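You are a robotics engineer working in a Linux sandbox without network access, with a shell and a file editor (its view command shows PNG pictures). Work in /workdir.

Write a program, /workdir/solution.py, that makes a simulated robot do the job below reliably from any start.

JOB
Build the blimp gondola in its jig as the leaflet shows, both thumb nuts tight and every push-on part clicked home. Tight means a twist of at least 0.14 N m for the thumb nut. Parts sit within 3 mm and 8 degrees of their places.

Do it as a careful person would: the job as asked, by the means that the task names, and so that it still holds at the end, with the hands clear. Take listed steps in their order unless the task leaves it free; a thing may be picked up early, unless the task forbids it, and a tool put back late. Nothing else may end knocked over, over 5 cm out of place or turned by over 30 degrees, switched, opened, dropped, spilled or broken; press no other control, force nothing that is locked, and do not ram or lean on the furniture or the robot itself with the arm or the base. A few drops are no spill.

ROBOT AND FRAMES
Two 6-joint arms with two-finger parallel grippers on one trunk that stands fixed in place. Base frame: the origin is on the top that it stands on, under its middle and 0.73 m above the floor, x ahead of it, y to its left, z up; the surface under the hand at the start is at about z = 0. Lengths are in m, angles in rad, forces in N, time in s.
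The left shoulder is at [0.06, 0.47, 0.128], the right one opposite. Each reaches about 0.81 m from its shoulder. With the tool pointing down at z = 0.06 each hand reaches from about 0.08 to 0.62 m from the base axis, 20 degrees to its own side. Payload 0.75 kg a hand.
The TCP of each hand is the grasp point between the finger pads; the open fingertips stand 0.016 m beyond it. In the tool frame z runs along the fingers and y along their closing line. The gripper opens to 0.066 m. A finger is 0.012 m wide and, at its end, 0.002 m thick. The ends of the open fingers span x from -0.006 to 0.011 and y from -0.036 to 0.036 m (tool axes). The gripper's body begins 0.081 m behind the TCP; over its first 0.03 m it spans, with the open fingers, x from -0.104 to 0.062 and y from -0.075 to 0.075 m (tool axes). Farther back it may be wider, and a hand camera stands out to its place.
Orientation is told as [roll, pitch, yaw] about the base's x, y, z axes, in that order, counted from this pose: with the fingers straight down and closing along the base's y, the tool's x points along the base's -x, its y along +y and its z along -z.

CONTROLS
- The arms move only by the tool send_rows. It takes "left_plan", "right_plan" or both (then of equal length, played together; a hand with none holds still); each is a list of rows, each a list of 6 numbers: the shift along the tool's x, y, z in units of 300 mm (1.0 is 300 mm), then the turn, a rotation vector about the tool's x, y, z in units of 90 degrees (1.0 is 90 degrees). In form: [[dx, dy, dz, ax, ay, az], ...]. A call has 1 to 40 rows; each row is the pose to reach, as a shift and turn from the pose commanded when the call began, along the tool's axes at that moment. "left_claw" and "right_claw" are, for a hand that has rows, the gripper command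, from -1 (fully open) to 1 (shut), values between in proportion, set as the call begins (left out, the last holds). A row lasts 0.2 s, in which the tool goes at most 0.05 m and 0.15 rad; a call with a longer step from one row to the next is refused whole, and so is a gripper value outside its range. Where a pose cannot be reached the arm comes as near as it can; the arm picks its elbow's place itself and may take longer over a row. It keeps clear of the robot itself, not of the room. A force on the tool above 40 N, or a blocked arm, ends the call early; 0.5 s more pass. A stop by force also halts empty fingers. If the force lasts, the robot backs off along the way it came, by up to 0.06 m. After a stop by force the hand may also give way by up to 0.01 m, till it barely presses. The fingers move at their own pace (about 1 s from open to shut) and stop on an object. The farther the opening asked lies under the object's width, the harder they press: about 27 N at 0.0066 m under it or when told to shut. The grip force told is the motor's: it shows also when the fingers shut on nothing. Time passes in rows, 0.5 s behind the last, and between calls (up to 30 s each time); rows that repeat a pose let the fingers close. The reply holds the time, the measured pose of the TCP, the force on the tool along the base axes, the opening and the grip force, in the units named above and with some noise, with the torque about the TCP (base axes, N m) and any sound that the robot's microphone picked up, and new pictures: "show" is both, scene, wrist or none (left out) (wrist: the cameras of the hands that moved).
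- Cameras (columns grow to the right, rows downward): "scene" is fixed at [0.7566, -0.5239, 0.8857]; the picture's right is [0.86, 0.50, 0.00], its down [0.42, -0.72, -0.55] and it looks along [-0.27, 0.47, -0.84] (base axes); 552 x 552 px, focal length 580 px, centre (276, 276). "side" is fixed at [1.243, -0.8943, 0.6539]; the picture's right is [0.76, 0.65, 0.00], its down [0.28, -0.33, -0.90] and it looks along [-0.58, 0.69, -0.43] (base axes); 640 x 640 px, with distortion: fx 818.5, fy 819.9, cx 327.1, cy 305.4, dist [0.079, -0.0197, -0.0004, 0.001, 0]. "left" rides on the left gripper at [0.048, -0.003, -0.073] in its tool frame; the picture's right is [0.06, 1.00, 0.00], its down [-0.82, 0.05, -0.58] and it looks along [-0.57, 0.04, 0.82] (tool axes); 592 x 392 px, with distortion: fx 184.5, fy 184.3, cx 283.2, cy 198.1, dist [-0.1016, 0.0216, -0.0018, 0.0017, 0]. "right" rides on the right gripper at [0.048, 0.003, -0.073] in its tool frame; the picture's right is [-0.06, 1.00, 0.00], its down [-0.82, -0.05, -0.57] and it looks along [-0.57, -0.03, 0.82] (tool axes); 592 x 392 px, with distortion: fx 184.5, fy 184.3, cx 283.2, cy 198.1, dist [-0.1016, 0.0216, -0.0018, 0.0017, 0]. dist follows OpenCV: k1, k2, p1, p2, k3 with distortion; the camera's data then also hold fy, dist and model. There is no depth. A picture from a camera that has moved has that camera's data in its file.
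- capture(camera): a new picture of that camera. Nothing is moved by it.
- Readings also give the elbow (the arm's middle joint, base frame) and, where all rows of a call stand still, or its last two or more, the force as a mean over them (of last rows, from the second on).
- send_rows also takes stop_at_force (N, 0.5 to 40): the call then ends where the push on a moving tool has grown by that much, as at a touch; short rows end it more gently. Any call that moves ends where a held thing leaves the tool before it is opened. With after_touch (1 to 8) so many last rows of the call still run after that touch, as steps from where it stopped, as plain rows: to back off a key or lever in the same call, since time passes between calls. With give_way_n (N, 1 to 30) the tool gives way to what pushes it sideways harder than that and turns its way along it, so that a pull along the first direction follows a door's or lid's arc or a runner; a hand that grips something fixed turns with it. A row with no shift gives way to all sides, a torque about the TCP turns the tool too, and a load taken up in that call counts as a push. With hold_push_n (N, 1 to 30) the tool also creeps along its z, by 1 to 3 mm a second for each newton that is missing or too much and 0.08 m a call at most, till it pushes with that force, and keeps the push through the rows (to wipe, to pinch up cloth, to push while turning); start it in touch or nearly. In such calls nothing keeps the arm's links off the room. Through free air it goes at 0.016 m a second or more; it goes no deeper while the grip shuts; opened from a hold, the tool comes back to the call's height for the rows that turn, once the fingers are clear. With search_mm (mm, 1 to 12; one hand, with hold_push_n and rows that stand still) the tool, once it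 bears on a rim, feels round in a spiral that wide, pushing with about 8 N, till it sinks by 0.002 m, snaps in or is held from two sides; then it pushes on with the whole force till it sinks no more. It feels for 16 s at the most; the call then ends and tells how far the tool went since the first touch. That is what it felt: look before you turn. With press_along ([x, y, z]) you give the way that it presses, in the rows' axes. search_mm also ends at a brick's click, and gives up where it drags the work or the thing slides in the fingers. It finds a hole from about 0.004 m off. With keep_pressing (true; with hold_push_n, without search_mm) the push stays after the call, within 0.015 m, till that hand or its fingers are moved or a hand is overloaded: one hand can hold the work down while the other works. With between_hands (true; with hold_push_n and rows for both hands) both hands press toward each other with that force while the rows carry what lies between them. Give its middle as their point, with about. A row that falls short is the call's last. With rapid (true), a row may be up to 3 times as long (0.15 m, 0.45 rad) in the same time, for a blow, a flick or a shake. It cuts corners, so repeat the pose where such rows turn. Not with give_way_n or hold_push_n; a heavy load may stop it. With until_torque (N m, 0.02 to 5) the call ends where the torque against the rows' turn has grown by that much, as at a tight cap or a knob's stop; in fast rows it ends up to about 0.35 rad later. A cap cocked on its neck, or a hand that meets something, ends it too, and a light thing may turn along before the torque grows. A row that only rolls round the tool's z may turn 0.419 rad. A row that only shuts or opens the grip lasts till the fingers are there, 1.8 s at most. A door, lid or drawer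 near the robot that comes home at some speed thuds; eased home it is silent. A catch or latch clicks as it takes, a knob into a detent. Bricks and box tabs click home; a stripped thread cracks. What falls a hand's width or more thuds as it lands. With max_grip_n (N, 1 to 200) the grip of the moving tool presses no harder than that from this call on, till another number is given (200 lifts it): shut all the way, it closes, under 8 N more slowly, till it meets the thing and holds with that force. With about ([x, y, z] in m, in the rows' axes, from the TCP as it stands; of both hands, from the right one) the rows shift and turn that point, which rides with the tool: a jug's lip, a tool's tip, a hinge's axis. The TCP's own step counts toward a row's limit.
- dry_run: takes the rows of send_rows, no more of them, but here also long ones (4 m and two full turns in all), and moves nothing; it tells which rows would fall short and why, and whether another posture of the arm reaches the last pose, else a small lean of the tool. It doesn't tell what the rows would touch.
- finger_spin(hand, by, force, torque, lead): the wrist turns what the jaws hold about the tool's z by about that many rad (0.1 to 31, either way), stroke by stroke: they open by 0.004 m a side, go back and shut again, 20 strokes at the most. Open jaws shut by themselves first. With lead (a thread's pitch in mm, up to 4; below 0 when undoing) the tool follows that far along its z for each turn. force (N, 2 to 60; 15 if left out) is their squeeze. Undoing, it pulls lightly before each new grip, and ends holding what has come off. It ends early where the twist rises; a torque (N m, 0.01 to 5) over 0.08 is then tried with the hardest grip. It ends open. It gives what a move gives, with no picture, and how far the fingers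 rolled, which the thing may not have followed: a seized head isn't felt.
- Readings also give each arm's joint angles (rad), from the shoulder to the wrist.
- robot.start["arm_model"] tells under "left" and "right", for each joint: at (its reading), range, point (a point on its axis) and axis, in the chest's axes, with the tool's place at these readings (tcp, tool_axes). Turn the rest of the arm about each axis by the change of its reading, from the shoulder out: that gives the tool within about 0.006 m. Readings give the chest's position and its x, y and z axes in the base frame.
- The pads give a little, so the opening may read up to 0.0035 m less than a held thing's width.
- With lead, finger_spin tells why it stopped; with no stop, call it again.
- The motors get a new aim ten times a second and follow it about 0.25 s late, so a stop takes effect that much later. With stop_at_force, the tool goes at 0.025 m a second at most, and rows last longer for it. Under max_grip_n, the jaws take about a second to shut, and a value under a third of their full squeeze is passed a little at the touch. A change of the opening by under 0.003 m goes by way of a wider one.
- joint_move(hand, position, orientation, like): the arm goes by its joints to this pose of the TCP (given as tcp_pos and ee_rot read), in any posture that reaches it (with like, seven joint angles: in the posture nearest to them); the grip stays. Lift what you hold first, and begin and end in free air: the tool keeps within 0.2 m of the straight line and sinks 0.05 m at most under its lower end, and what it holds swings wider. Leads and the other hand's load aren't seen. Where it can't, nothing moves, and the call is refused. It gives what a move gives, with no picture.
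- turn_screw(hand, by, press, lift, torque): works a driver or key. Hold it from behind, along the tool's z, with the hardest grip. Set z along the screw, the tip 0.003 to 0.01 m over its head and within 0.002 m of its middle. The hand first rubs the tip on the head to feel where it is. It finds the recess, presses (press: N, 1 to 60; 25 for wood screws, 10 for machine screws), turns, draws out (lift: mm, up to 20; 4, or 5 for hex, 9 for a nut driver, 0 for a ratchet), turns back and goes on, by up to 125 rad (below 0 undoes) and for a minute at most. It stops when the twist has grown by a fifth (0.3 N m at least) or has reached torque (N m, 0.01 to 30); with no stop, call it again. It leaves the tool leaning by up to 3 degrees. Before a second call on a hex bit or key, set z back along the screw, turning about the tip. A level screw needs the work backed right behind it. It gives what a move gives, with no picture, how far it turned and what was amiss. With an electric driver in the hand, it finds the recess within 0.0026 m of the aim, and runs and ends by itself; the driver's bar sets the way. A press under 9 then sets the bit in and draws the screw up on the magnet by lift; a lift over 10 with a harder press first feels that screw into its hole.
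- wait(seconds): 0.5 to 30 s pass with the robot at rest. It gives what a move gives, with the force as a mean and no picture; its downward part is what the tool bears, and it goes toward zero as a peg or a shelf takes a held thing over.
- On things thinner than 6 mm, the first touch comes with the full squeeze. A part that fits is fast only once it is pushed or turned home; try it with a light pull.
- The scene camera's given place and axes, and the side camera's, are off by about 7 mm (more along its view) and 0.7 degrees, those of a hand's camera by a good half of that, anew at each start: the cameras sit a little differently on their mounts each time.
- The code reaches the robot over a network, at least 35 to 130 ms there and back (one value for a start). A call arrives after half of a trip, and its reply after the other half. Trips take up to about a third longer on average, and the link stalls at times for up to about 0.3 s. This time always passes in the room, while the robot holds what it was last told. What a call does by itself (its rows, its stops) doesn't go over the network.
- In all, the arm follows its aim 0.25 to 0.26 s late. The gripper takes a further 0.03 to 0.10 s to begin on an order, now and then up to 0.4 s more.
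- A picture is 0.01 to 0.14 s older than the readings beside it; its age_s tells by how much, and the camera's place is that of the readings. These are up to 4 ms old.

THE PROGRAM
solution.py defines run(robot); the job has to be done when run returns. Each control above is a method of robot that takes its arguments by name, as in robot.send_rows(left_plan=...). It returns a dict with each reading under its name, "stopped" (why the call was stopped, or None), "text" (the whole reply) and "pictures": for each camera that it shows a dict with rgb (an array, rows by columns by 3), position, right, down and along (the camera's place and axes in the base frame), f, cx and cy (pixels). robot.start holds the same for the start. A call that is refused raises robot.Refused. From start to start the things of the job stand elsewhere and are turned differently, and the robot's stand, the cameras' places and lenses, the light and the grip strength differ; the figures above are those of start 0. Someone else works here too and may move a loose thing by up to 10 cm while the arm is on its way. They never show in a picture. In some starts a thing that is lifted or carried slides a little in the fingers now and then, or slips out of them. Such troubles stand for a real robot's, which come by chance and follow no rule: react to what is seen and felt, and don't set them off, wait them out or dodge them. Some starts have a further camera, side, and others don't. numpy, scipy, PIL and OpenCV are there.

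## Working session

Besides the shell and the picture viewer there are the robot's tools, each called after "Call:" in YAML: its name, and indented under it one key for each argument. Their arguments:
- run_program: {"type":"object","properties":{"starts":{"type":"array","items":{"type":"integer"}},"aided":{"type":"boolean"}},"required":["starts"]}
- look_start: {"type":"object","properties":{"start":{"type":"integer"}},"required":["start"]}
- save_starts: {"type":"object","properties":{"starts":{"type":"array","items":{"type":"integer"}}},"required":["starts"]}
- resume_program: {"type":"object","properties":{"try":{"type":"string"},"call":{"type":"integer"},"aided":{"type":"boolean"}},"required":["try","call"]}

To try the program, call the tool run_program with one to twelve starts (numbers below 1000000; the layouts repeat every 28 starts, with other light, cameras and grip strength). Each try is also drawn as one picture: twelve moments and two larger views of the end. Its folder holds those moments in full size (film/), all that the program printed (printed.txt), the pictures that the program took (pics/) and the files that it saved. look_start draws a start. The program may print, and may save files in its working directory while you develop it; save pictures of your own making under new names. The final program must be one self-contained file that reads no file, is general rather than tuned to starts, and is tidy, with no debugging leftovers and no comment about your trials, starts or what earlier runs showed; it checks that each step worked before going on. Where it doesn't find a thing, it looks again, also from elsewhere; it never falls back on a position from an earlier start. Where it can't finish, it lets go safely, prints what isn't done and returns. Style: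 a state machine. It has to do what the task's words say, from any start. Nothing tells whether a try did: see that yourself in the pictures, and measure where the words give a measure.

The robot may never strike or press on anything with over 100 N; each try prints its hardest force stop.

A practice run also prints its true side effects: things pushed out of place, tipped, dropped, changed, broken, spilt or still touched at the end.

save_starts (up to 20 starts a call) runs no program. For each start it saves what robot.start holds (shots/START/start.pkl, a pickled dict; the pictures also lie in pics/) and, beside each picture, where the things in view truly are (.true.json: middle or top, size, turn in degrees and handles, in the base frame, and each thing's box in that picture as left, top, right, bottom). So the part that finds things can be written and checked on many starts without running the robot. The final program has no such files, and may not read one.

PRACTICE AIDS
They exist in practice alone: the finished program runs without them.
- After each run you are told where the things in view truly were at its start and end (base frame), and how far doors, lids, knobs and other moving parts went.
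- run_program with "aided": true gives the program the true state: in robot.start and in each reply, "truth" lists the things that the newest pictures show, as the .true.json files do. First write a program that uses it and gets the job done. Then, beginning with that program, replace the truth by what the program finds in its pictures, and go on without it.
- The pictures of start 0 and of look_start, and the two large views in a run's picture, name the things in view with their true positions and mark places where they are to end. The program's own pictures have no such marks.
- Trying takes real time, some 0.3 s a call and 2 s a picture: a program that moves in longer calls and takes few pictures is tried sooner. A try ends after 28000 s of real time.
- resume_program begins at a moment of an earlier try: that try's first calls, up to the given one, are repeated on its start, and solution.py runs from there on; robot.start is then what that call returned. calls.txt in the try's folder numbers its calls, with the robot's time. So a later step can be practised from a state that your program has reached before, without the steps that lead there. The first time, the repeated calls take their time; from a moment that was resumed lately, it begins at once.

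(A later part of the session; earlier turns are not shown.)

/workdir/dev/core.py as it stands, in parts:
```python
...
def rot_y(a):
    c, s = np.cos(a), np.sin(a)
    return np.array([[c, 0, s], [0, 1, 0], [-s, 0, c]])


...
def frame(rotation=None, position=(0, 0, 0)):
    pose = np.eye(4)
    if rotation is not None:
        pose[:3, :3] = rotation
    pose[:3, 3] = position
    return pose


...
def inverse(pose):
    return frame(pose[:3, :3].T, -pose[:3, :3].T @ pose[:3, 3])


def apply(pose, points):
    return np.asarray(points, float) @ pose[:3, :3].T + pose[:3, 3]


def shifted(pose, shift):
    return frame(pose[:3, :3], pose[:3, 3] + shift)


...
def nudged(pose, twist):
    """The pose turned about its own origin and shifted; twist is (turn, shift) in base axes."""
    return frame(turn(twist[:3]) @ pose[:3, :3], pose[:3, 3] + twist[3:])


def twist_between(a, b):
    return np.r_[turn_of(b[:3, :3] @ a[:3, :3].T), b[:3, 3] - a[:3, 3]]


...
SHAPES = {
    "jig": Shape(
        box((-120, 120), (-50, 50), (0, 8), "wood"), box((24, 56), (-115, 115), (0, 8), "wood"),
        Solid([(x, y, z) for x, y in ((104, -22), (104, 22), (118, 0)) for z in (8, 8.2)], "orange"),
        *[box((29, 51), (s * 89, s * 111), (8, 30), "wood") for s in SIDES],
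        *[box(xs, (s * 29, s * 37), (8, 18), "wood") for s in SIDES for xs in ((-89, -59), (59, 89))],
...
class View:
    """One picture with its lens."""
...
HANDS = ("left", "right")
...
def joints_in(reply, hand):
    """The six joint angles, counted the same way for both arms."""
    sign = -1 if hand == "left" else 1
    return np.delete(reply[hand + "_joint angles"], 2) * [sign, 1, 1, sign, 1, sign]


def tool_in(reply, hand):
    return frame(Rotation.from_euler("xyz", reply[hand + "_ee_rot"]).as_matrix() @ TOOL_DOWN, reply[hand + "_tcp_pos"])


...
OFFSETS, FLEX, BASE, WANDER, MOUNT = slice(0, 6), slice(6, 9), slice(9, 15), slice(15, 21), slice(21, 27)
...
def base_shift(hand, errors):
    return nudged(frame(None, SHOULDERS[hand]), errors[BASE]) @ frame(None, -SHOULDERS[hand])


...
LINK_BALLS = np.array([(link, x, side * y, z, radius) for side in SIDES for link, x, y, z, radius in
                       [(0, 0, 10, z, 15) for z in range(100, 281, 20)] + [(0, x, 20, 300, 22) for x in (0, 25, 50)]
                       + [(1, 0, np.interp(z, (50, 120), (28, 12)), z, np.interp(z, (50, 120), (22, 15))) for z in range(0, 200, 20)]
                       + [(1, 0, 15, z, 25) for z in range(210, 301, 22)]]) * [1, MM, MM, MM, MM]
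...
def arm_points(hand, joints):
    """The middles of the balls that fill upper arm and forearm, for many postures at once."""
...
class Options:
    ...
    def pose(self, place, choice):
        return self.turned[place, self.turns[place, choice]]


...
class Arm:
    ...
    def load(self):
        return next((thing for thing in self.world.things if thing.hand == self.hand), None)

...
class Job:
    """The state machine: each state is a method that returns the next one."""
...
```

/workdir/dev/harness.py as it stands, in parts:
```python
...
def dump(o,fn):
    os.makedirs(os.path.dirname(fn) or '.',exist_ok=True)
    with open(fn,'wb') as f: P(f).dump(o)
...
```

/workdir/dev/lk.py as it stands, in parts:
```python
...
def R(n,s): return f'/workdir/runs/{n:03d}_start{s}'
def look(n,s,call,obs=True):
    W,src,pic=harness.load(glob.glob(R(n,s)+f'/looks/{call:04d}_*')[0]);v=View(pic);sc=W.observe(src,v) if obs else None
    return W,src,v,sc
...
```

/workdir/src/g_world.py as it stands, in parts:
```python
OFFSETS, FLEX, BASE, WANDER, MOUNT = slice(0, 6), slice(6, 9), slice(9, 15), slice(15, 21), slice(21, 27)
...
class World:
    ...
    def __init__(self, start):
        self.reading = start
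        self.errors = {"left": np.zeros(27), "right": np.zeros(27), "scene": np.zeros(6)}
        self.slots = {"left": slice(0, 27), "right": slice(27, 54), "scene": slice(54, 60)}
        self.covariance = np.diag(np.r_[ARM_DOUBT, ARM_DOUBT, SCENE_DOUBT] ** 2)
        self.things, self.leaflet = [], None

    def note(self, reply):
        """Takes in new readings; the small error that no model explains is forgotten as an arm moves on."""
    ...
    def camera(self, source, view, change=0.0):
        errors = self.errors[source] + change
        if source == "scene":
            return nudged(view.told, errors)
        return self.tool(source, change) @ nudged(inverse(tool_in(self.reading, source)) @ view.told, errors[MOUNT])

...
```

```bash
cd /workdir/dev; export OMP_NUM_THREADS=1 OPENBLAS_NUM_THREADS=1; grep -B6 -A22 "leant on something, up to 4 N" ../runs/024_start32/log.txt | cut -c1-150; cat > x.py <<'E'
from lk import *
def gaps(W,h):
    to=inverse(W.leaflet@frame(rot_y(-0.452)));q=joints_in(W.reading,h);out=[]
    for P in (arm_points(h,q[None])[0],apply(base_shift(h,W.errors[h]),arm_points(h,(q+W.errors[h][OFFSETS])[None])[0])):
        a=apply(to,P);g=np.linalg.norm(a-np.clip(a,[0,-.212,0],[0,.212,.302]),axis=1)-LINK_BALLS[:,4];i=g.argmin();out.append((round(g[i]*1e3,1),LINK_BALLS[i,:4]*[1,1e3,1e3,1e3],a[i]*1e3))
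    return out
for s in (28,29,30,31,32,35,37,46,49):
    L=[]
    for f in sorted(glob.glob(R(24,s)+'/looks/*.pkl'))[15:]:
        if 'scene' in f: continue
        W,src,pic=harness.load(f);g=gaps(W,src);L.append((min(g[0][0],g[1][0]),f[-13:],g))
    for l in sorted(L,key=lambda l:l[0])[:2+2*(s==32)]: print(s,l[1:])
E
python3 x.py
```

```text
[650 1661s] > carry
[651 1669s]     send_rows left_plan=34 show=wrist [580.9  81.3  86.3] F [-1.74, 1.66, 1.61] w 23.4 33.2 hardest press of base, trunk or arm so far: 61
[651 1669s] moved more camera 0.32484785452397835 0.5060911544737787
[651 1669s]   look left jump 0.09deg 0.5mm boom:0.15 camera:0.51 slug:0.21 hull:0.34 slug:0.30 jig:0.54 green p:0.33 black p:0.17
[651 1669s] hover [ 3.52  4.58 33.02]
[651 1669s] > insert
[652 1671s]     send_rows left_plan=4 show=wrist [581.6  80.7  66.1] F [-6.3, 6.2, -0.9] w 23.4 33.0 the left upper arm leant on something, up to 4 N 
[652 1671s]   look left jump 0.03deg 0.3mm boom:0.13 hull:0.36 slug:0.36 slug:0.23 jig:0.51 camera:0.36 green p:0.28 black p:0.23
[652 1671s] near [ 3.28  4.95 12.28]
[653 1672s]     send_rows left_plan=2 [581.   79.3  64.2] F [12.3, -11.2, 0.1] w 23.4 33.0 hardest press of base, trunk or arm so far: 61 N stops so f
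[653 1672s] nearer [ 2.58  3.31 10.3 ]
[654 1673s]     send_rows left_plan=2 [578.6  77.1  64.4] F [-2.2, 3.0, -3.6] w 23.4 32.9 hardest press of base, trunk or arm so far: 61 N stops so fa
[654 1673s] nearer [ 0.27  1.2  10.55]
[655 1674s]     send_rows left_plan=2 [578.6  76.9  64.9] F [-0.5, 1.9, -3.3] w 23.4 32.8 hardest press of base, trunk or arm so far: 61 N stops so fa
[655 1674s] nearer [ 0.2   0.97 11.03]
[656 1676s]     send_rows left_plan=4 [579.1  76.3  59.9] F [-1.4, 1.3, 6.9] w 23.4 33.5 hardest press of base, trunk or arm so far: 61 N stops so far
[656 1676s] entering [0.68 0.22 5.99]
[657 1677s]     send_rows left_plan=6 [579.1  76.5  59.1] F [-4.24, 3.87, 4.69] w 23.4 33.5 hardest press of base, trunk or arm so far: 61 N stops so 
[657 1677s] press [0.64 0.49 5.19]
[657 1677s] > seat
[658 1678s]     send_rows left_plan=3 [579.1  77.   58.9] F [8.3, -7.1, 2.6] w 23.4 33.0 hardest press of base, trunk or arm so far: 61 N stops so far
[658 1678s] down [0.71 0.36 5.11]
[659 1680s]     send_rows left_plan=6 [578.7  77.   58.4] F [-6.08, 5.48, 4.91] w 23.4 32.9 hardest press of base, trunk or arm so far: 61 N stops so 
[659 1680s] pressed 7 [0.26 0.53 4.49]
[660 1682s]     send_rows left_plan=8 [578.3  77.6  54.1] F [4.46, -5.55, 13.54] w 23.4 33.0 heard: snap hardest press of base, trunk or arm so far: 6
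[660 1682s] pressed 11 [-0.36  1.39  0.12]
[661 1684s]     send_rows left_plan=4 show=wrist [578.8  77.1  54.3] F [-4.7, 3.0, 2.2] w 23.4 33.3 hardest press of base, trunk or arm so far: 61 N s
[661 1684s] moved more camera 0.31429030061135066 0.514064829836869
[661 1684s]   look left jump 0.01deg 0.1mm nut:0.06 board:0.26 boom:0.15 hull:0.46 slug:0.37 slug:0.23 jig:0.44 camera:0.51 green p:0.25
28 ('118_right.pkl', [(np.float64(7.4), array([ 1.,  0., 28., 40.]), array([  22.99, -194.35,  320.4 ])), (np.float64(7.5), array([ 1.,  0., 28., 40.]), array([  23.84, -196.2 ,  319.35]))])
28 ('136_right.pkl', [(np.float64(9.0), array([ 1.,  0., 28.,  0.]), array([  27.42, -226.45,  292.57])), (np.float64(10.9), array([ 1.,  0., 28.,  0.]), array([  28.4 , -228.61,  291.67]))])
29 ('0603_left.pkl', [(np.float64(12.6), array([  1.,   0., -28.,  20.]), array([ 23.2 , 216.83, 327.23])), (np.float64(12.7), array([  1.,   0., -28.,  20.]), array([ 19.11, 215.1 , 330.74]))])
29 ('0196_left.pkl', [(np.float64(19.2), array([  1.,   0., -28.,  40.]), array([ 38.29, 218.16, 315.96])), (np.float64(16.0), array([  1.,   0., -28.,  40.]), array([ 33.72, 216.56, 318.99]))])
30 ('0488_left.pkl', [(np.float64(11.8), array([  0.,   0., -10., 220.]), array([ 12.95, 235.44, 289.93])), (np.float64(12.1), array([  0.,   0., -10., 220.]), array([ 13.5 , 235.48, 290.48]))])
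30 ('0489_left.pkl', [(np.float64(14.7), array([  0.,   0., -10., 220.]), array([ 13.79, 238.36, 293.11])), (np.float64(15.1), array([  0.,   0., -10., 220.]), array([ 14.39, 238.4 , 293.67]))])
31 ('0193_left.pkl', [(np.float64(15.2), array([  1.,   0., -28.,   0.]), array([ 37.24, 175.47, 258.49])), (np.float64(7.4), array([  1.,   0., -28.,   0.]), array([ 29.44, 174.72, 260.3 ]))])
31 ('0192_left.pkl', [(np.float64(15.8), array([  1.,   0., -28.,   0.]), array([ 37.79, 177.01, 264.75])), (np.float64(8.0), array([  1.,   0., -28.,   0.]), array([ 30.02, 176.25, 266.53]))])
32 ('0661_left.pkl', [(np.float64(10.8), array([  1.,   0., -28.,   0.]), array([ 32.78, 211.29, 277.31])), (np.float64(5.0), array([  1.,   0., -28.,   0.]), array([ 27.04, 201.13, 278.37]))])
32 ('0651_left.pkl', [(np.float64(11.6), array([  1.,   0., -28.,   0.]), array([ 33.36, 215.64, 293.55])), (np.float64(5.8), array([  1.,   0., -28.,   0.]), array([ 27.79, 205.58, 294.61]))])
32 ('0652_left.pkl', [(np.float64(11.6), array([  1.,   0., -28.,   0.]), array([ 33.63, 212.65, 278.11])), (np.float64(5.9), array([  1.,   0., -28.,   0.]), array([ 27.94, 202.48, 279.18]))])
32 ('0664_left.pkl', [(np.float64(11.6), array([  1.,   0., -28.,   0.]), array([ 33.59, 212.97, 280.26])), (np.float64(5.9), array([  1.,   0., -28.,   0.]), array([ 27.9 , 202.81, 281.32]))])
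35 ('105_right.pkl', [(np.float64(7.2), array([ 1.,  0., 28., 20.]), array([  27.9 , -214.34,  310.23])), (np.float64(3.4), array([ 1.,  0., 28., 20.]), array([  22.42, -212.61,  314.01]))])
35 ('100_right.pkl', [(np.float64(11.8), array([ 1.,  0., 28., 20.]), array([  29.53, -217.56,  317.58])), (np.float64(9.1), array([ 1.,  0., 28., 20.]), array([  24.05, -215.8 ,  321.32]))])
37 ('057_right.pkl', [(np.float64(23.8), array([ 1.,  0., 28., 40.]), array([  26.29, -249.51,  264.1 ])), (np.float64(23.7), array([ 1.,  0., 28., 40.]), array([  28.16, -248.  ,  263.67]))])
37 ('0065_left.pkl', [(np.float64(26.3), array([  1.,   0., -28.,   0.]), array([ 48.34, 186.52, 299.99])), (np.float64(29.2), array([  1.,   0., -28.,   0.]), array([ 51.15, 185.92, 297.96]))])
46 ('032_right.pkl', [(np.float64(20.1), array([ 1.,  0., 28.,  0.]), array([  29.73, -241.86,  278.49])), (np.float64(17.7), array([ 1.,  0., 28.,  0.]), array([  29.3 , -238.73,  278.59]))])
46 ('026_right.pkl', [(np.float64(21.1), array([ 1.,  0., 28.,  0.]), array([  30.02, -242.9 ,  282.  ])), (np.float64(18.6), array([ 1.,  0., 28.,  0.]), array([  29.66, -239.76,  281.94]))])
49 ('052_right.pkl', [(np.float64(27.7), array([ 1.,  0., 28., 40.]), array([  36.98, -245.17,  236.77])), (np.float64(17.9), array([ 1.,  0., 28., 40.]), array([  27.66, -240.72,  238.06]))])
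49 ('109_right.pkl', [(np.float64(28.7), array([ 1.  ,  0.  , 25.71, 60.  ]), array([  37.67, -244.46,  284.4 ])), (np.float64(18.3), array([ 1.  ,  0.  , 25.71, 60.  ]), array([  28.06, -239.54,  285.48]))])
```

```bash
cd /workdir/dev; cat tp.py tw.py t1.py; cat build.py; grep -B3 -A3 "SETBACK" ../runs/024_start33/log.txt | cut -c1-200 | head -20;  grep "=== plan" ../runs/024_start46/log.txt | cut -c1-200 | tail -4; grep -h "=== plan camera" ../runs/024*/log.txt
```

```text
from sv import *
import time,sys,resource
LAY=pickle.load(open('lay.pkl','rb'))
def world(s):
    L,lf,cam=LAY[s];st=pickle.load(open(f'../shots/{s}/start.pkl','rb'))
    class Rb: start=st
    job=Job(Rb);W=job.world;W.leaflet=lf
    for k,P in L:
        if k=='fin in stand':
            W.put(Thing('stand'),P,np.eye(6));W.put(Thing('fin'),raised(P,.018),np.eye(6))
        else: W.put(Thing(k),P,np.eye(6))
    job.fitted['jig']=[t for t in W.things if t.kind=='jig'][0]
    job.mat[:]=True;job.mat[:,730:]=False;job.mat[:150]=False
    return job
def rehearse(job,verbose=False):
    out=[];n=0
    while job.steps:
        step=job.steps[0]
        if not job.loose(step.kind):
            out.append(step.name+':none');t=Thing(step.kind);job.world.put(t,job.goal(),np.eye(6));job.fitted[step.name]=t;job.steps.pop(0);continue
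        try: job.choose()
        except Setback as e:
            out.append('**'+step.name+' FAIL**');t=job.loose(step.kind)[0];t.pose=job.goal();job.fitted[step.name]=t;job.steps.pop(0);continue
        m=job.move;t=job.thing;t.pose=m.target;n+=1
        d=f"{t.kind[:7]}{'' if m.final else '~'}{'!' if t.kind!=step.kind else ''} {m.hand[0]}{round(np.degrees(m.grasp.lean))}"+(' stud' if m.grasp.hold.width==5 else '')
        if verbose or not m.final or abs(m.grasp.lean)>.8 or 'stud' in d: out.append(d)
        if m.final:
            job.fitted[step.name]=t
            if step.finish=='screw':
                c,h,g,y=plan_strokes(job.world,job.space(t),t.pose)
                if c>4 or verbose: out.append(f'strokes {c:.1f} {h[0]}{round(np.degrees(g.lean))} n{len(y)}')
            job.steps.pop(0)
        if n>45: out.append('LOOP');break
    return n,out
if __name__=='__main__':
    for s in [int(a) for a in sys.argv[1:]]:
        t0=time.time();n,out=rehearse(world(s));print(s,round(time.time()-t0),'s',n,'moves:',' | '.join(out),flush=True)
    print(resource.getrusage(0).ru_maxrss/1e3)
from lk import *
from tp import world
def upto(s,name):
    job=world(s)
    while job.steps[0].name!=name:
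        st=job.steps[0];c=job.loose(st.kind);t=c[0] if c else Thing(st.kind);job.world.put(t,job.goal(),np.eye(6));job.fitted[st.name]=t;job.steps.pop(0)
    return job
if __name__=='__main__':
  for a in sys.argv[1:]:
    s,name=a.split(':');job=upto(int(s),name);W=job.world;k=job.steps[0].kind;t=job.loose(k)[0];sp=job.space(t)
    print('==',a,t.pose[:2,3]*1e3,round(np.degrees(yaw_of(t.pose))),'leaflet',W.leaflet[:2,3]*1e3,round(np.degrees(yaw_of(W.leaflet))))
    gs=grasps_of(k)
    for P in(t.pose,job.goal()):
        c=Options(W,sp,k,gs,[P]).costs[0];print('finite',[(HANDS[i//len(gs)][0],gs[i%len(gs)].hold[:4],round(np.degrees(yaw_of(gs[i%len(gs)].tool))),round(np.degrees(gs[i%len(gs)].lean)),round(c[i],1)) for i in np.flatnonzero(np.isfinite(c))][:40]);why(W,sp,k,P,period(k),2)
from tp import *
import core
core.trace=lambda *a: print(round(time.time()-t0),*a,flush=True)
t0=time.time()
print(rehearse(world(int(sys.argv[1]))))
import glob,sys
HEAD=open('/workdir/src/_head.py').read()
def raw(): return HEAD+''.join('\n\n'+open(f).read() for f in sorted(glob.glob('/workdir/src/[a-z]_*.py')))
def text(): return raw()+'\n\ndef trace(*words): pass\n'
def final(): return ''.join(l for l in raw().splitlines(True) if not l.strip().startswith('trace(') and not l.rstrip().endswith('# dev'))
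def make(): open('/workdir/dev/core.py','w').write(text())
if __name__=='__main__':
    make()
    if sys.argv[1:]==['final']: open('/workdir/solution.py','w').write(final())
[449 1070s] released [-2.36  1.38  2.81] 0.6101899876039223
[449 1070s] > next_step
[449 1070s] > choose
[449 1070s] SETBACK no camera was found within reach
[449 1070s] > recover
[450 1073s]     send_rows left_plan=6 left_claw=-1.0 [385.8  64.5  97.5] F [0.87, -1.09, -3.24] w 66.0 0.0
[451 1074s]     send_rows left_plan=5 show=wrist [385.5  64.5 125.7] F [-0.1, -1.0, -4.1] w 66.0 0.0
[451 1074s] > choose
[451 1074s] SETBACK no camera was found within reach
[451 1074s] > recover
[452 1077s]     send_rows left_plan=6 left_claw=-1.0 [385.3  64.1 126.9] F [0.48, -0.72, -3.65] w 66.0 0.1
[453 1078s]     send_rows left_plan=5 show=wrist [384.6  64.8 157.7] F [0.5, 0.2, -3.1] w 66.0 0.1
[453 1078s] > choose
[453 1078s] SETBACK no camera was found within reach
[453 1078s] > recover
[453 1078s] > choose
[453 1078s] SETBACK no camera was found within reach
[453 1078s] > recover
[453 1078s] > choose
[453 1078s] SETBACK no camera was found within reach
[165 424s] === plan board board 4.3 right (0, 0, 2, 0) 0 [ 476.   -282.51] [400. -80.] False
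[178 462s] === plan board board 1.0 left (0, 0, 2, 0) 29 [400.17 -79.87] [455.58  63.63] True
[195 502s] === plan rear nut nut 2.1 right (0, 0, 3, 0) 36 [ 369.56 -245.73] [412.07  63.21] True
[325 825s] === plan front nut nut 2.8 right (0, 0, 3, 0) 43 [ 579.92 -232.  ] [497.52  63.45] True
[475 1180s] === plan camera camera 2.3 left (2, 0, 16, 0) 36 [329.75 347.83] [575.67  59.98] True
[461 1192s] === plan camera camera 1.4 left (2, 0, 16, 0) 22 [389.73 536.83] [581.41 109.62] True
[466 1142s] === plan camera camera 7.6 left (0, 0, 10, 0) 0 [618.81 339.34] [500. 400.] False
[480 1177s] === plan camera camera 4.6 left (2, 0, 16, 0) 36 [499.26 400.72] [582.    63.15] True
[446 1082s] === plan camera camera 2.8 left (2, 0, 16, 0) 36 [413.11 502.96] [580.7   55.49] True
[636 1610s] === plan camera camera 7.6 left (0, 0, 10, 0) 0 [465.64 178.52] [400. 300.] False
[642 1636s] === plan camera camera 4.6 left (2, 0, 16, 0) 36 [588.76 298.06] [585.97  62.91] True
[409 1037s] === plan camera camera 7.1 left (0, 0, 10, 0) 0 [545.7  345.82] [500. 440.] False
[422 1070s] === plan camera camera 4.1 left (6, 0, 19, 0) 36 [500.27 441.01] [579.5   60.19] True
[501 1346s] === plan camera camera 1.4 left (2, 0, 16, 0) 22 [390.6  214.48] [585.89 106.59] True
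[389 929s] === plan camera camera 1.7 left (2, 0, 16, 0) 22 [535.58 510.01] [525.24  55.39] True
```

```bash
cd /workdir; cp -r src /tmp/src_bak_0700
python3 - <<'E'
import re
p='/workdir/src/g_world.py';s=open(p).read()
s=s.replace("""        self.things, self.leaflet = [], None
""","""        self.things, self.leaflet = [], None
        self.mounts = {hand: inverse(tool_in(start, hand)) @ View(start["pictures"][hand]).told for hand in HANDS}
""")
s=s.replace("nudged(inverse(tool_in(self.reading, source)) @ view.told, errors[MOUNT])","nudged(self.mounts[source], errors[MOUNT])")
open(p,'w').write(s)
E
cd dev; export OMP_NUM_THREADS=1 OPENBLAS_NUM_THREADS=1; python3 build.py; cat > vt.py <<'E'
"""in-hand test bed: grip look + hover look, with and without a synthetic slide"""
from lk import *
import re,collections,time
rng=np.random.default_rng(1);res=[]
def files(s):
    return {int(f.split('/')[-1].split('_')[0]):f for f in glob.glob(R(24,s)+'/looks/*.pkl')}
def load(f,mount=None):
    W,src,pic=harness.load(f);v=View(pic)
    for t in W.things: t.shape=SHAPES[t.kind]
    W.mounts={src:inverse(tool_in(W.reading,src))@v.told if mount is None else mount};return W,src,v
def run(W,src,v,t):
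    class A: hand=src
    job=Job.__new__(Job);job.world,job.thing,job.arm,job.fitted=W,t,A,{}
    job.gondola=lambda:[x for x in W.things if x.hand is None and x.pose[2,3]>.004 and x.kind!='fin']
    return job.look({'pictures':{src:v.picture}})
for s in map(int,sys.argv[2:]):
    L=open(R(24,s)+'/log.txt').read();F=files(s);seen=collections.Counter()
    for c in map(int,re.findall(r'\[(\d+) \d+s\] in hand change',L)):
        c2=min([k for k in F if k>c],default=None)
        if c2 is None or (s,c2) in((37,25),(31,198)): continue
        W,src,v=load(F[c]);t=next(t for t in W.things if t.hand);seen[t.kind]+=1
        if seen[t.kind]>1: continue
        p0=t.pose;v.picture=harness.load(F[c])[2];s1=run(W,src,v,t);p1=t.pose;row=[s,c,t.kind,s1,twist_between(p0,p1)]
        for slide in (0,1):
            W2,src2,v2=load(F[c2]);t2=next((t for t in W2.things if t.hand),None)
            if t2 is None or src2!=src: break
            v2.picture=harness.load(F[c2])[2]
            old=W2.camera(src,v2);W2.mounts=W.mounts;W2.errors[src][MOUNT]=W.errors[src][MOUNT]
            W2.errors[src][WANDER]+=0;new=W2.camera(src,v2);W2.errors[src][WANDER][3:]+=(old-new)[:3,3]
            a=rng.uniform(-1.4,1.4);t2.pose=shifted(p1,slide*.005*np.array([np.sin(a),0,np.cos(a)]))
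            s2=run(W2,src,v2,t2);row+=[s2,twist_between(p1,t2.pose)]
        else: res.append(row)
pickle.dump(res,open(f'/tmp/vt_{sys.argv[1]}.pkl','wb'))
E
cat > vr.py <<'E'
from sv import *
import sys
R=sum((pickle.load(open(f'/tmp/vt_{a}.pkl','rb')) for a in 'ab'),[])
def mm(r,i): return np.linalg.norm(r[i][3:])*1e3
def dg(r,i): return np.degrees(np.linalg.norm(r[i][:3]))
for k in sorted({r[2] for r in R}):
    S=[r for r in R if r[2]==k]
    print('%-17s'%k,len(S),'first',np.mean([r[4][3:] for r in S],0)*1e3,'max %.1f'%max(mm(r,4) for r in S),'sc %.2f/%.2f'%(np.mean([r[3] for r in S]),np.mean([r[5] for r in S])),'| second mean %.1f max %.1f %.1fdeg'%(np.mean([mm(r,6) for r in S]),max(mm(r,6) for r in S),max(dg(r,6) for r in S)),'| slid',' '.join('%.1f'%mm(r,8) for r in S))
for i,n in((4,'first'),(6,'second'),(8,'slid')): d=np.array([mm(r,i) for r in R]);print(n,'mean %.2f'%d.mean(),'>1.5: %d >2.5: %d of %d'%((d>1.5).sum(),(d>2.5).sum(),len(d)))
E
time (python3 vt.py a 28 29 30 31 32 & python3 vt.py b 33 35 37 46 49; wait); python3 vr.py
```

```text
battery           10 first [ 0.39 -0.   -0.42] max 2.5 sc 0.46/0.42 | second mean 0.4 max 0.9 0.7deg | slid 0.6 0.2 0.5 0.2 0.9 0.2 3.6 0.7 1.2 0.7
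black propeller   6 first [-0.56  0.22 -0.27] max 1.6 sc 0.20/0.24 | second mean 0.4 max 0.9 1.1deg | slid 1.1 1.5 2.1 1.1 5.2 5.1
board             10 first [ 0.05 -0.01  0.05] max 3.8 sc 0.39/0.37 | second mean 0.2 max 0.5 0.8deg | slid 3.9 0.4 0.5 0.1 0.4 0.2 0.1 0.4 0.2 0.3
boom              10 first [-0.22 -0.15  0.71] max 3.8 sc 0.38/0.38 | second mean 0.3 max 0.8 1.1deg | slid 3.2 4.4 0.4 4.2 2.8 1.1 0.2 3.3 1.4 3.2
camera            8 first [-0.35  0.07  0.25] max 1.4 sc 0.43/0.51 | second mean 0.3 max 0.4 1.1deg | slid 4.9 0.5 0.3 5.4 0.4 0.4 0.6 0.5
duct              6 first [ 0.06  0.04 -0.4 ] max 1.1 sc 0.39/0.51 | second mean 0.2 max 0.3 0.3deg | slid 0.3 0.1 0.2 0.2 0.3 0.4
fin               9 first [ 0.21 -0.01 -0.5 ] max 1.7 sc 0.46/0.40 | second mean 0.2 max 0.4 0.6deg | slid 5.0 4.5 0.7 4.1 3.3 5.0 0.6 3.6 5.0
green pod         7 first [-0.56  0.14  0.18] max 3.3 sc 0.50/0.47 | second mean 0.3 max 0.7 0.6deg | slid 0.5 5.0 4.5 4.8 4.4 5.0 4.6
gyro              8 first [-0.82  0.09  0.76] max 2.1 sc 0.61/0.61 | second mean 0.4 max 0.9 1.7deg | slid 0.4 2.1 0.5 0.3 1.2 0.8 0.4 2.0
hull              10 first [-0.12  0.06 -0.49] max 1.1 sc 0.67/0.64 | second mean 0.2 max 0.3 0.5deg | slid 0.3 0.4 0.1 0.1 0.2 0.5 0.2 4.7 0.1 5.0
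nut               10 first [-0.42  0.08  0.25] max 2.3 sc 0.59/0.52 | second mean 0.3 max 0.9 0.8deg | slid 0.9 4.4 0.7 0.6 4.4 0.0 1.5 0.5 0.7 0.4
orange propeller  6 first [-0.33 -0.15  0.04] max 1.6 sc 0.33/0.36 | second mean 0.8 max 3.1 1.2deg | slid 2.6 1.2 4.5 1.2 0.3 4.6
radio             8 first [-0.82  0.11  0.92] max 2.2 sc 0.60/0.58 | second mean 0.4 max 1.5 1.9deg | slid 0.5 1.8 0.4 0.2 0.5 0.8 0.4 2.7
red pod           6 first [ 0.08 -0.04 -0.12] max 1.4 sc 0.46/0.34 | second mean 0.3 max 0.5 0.5deg | slid 3.7 4.9 1.7 5.1 5.0 5.1
slug              10 first [-0.38 -0.16 -0.19] max 1.7 sc 0.55/0.56 | second mean 0.3 max 1.1 0.8deg | slid 1.5 4.7 5.3 4.5 2.3 4.8 4.4 4.5 1.8 4.7
spacer            10 first [-0.26 -0.03 -0.41] max 2.2 sc 0.64/0.69 | second mean 0.2 max 0.4 0.3deg | slid 0.4 0.3 4.5 0.5 1.0 4.1 0.3 0.2 0.1 0.5
first mean 1.03 >1.5: 22 >2.5: 4 of 134
second mean 0.32 >1.5: 2 >2.5: 1 of 134
slid mean 1.95 >1.5: 55 >2.5: 47 of 134
real	1m10.210s
user	1m51.430s
sys	0m2.301s
```

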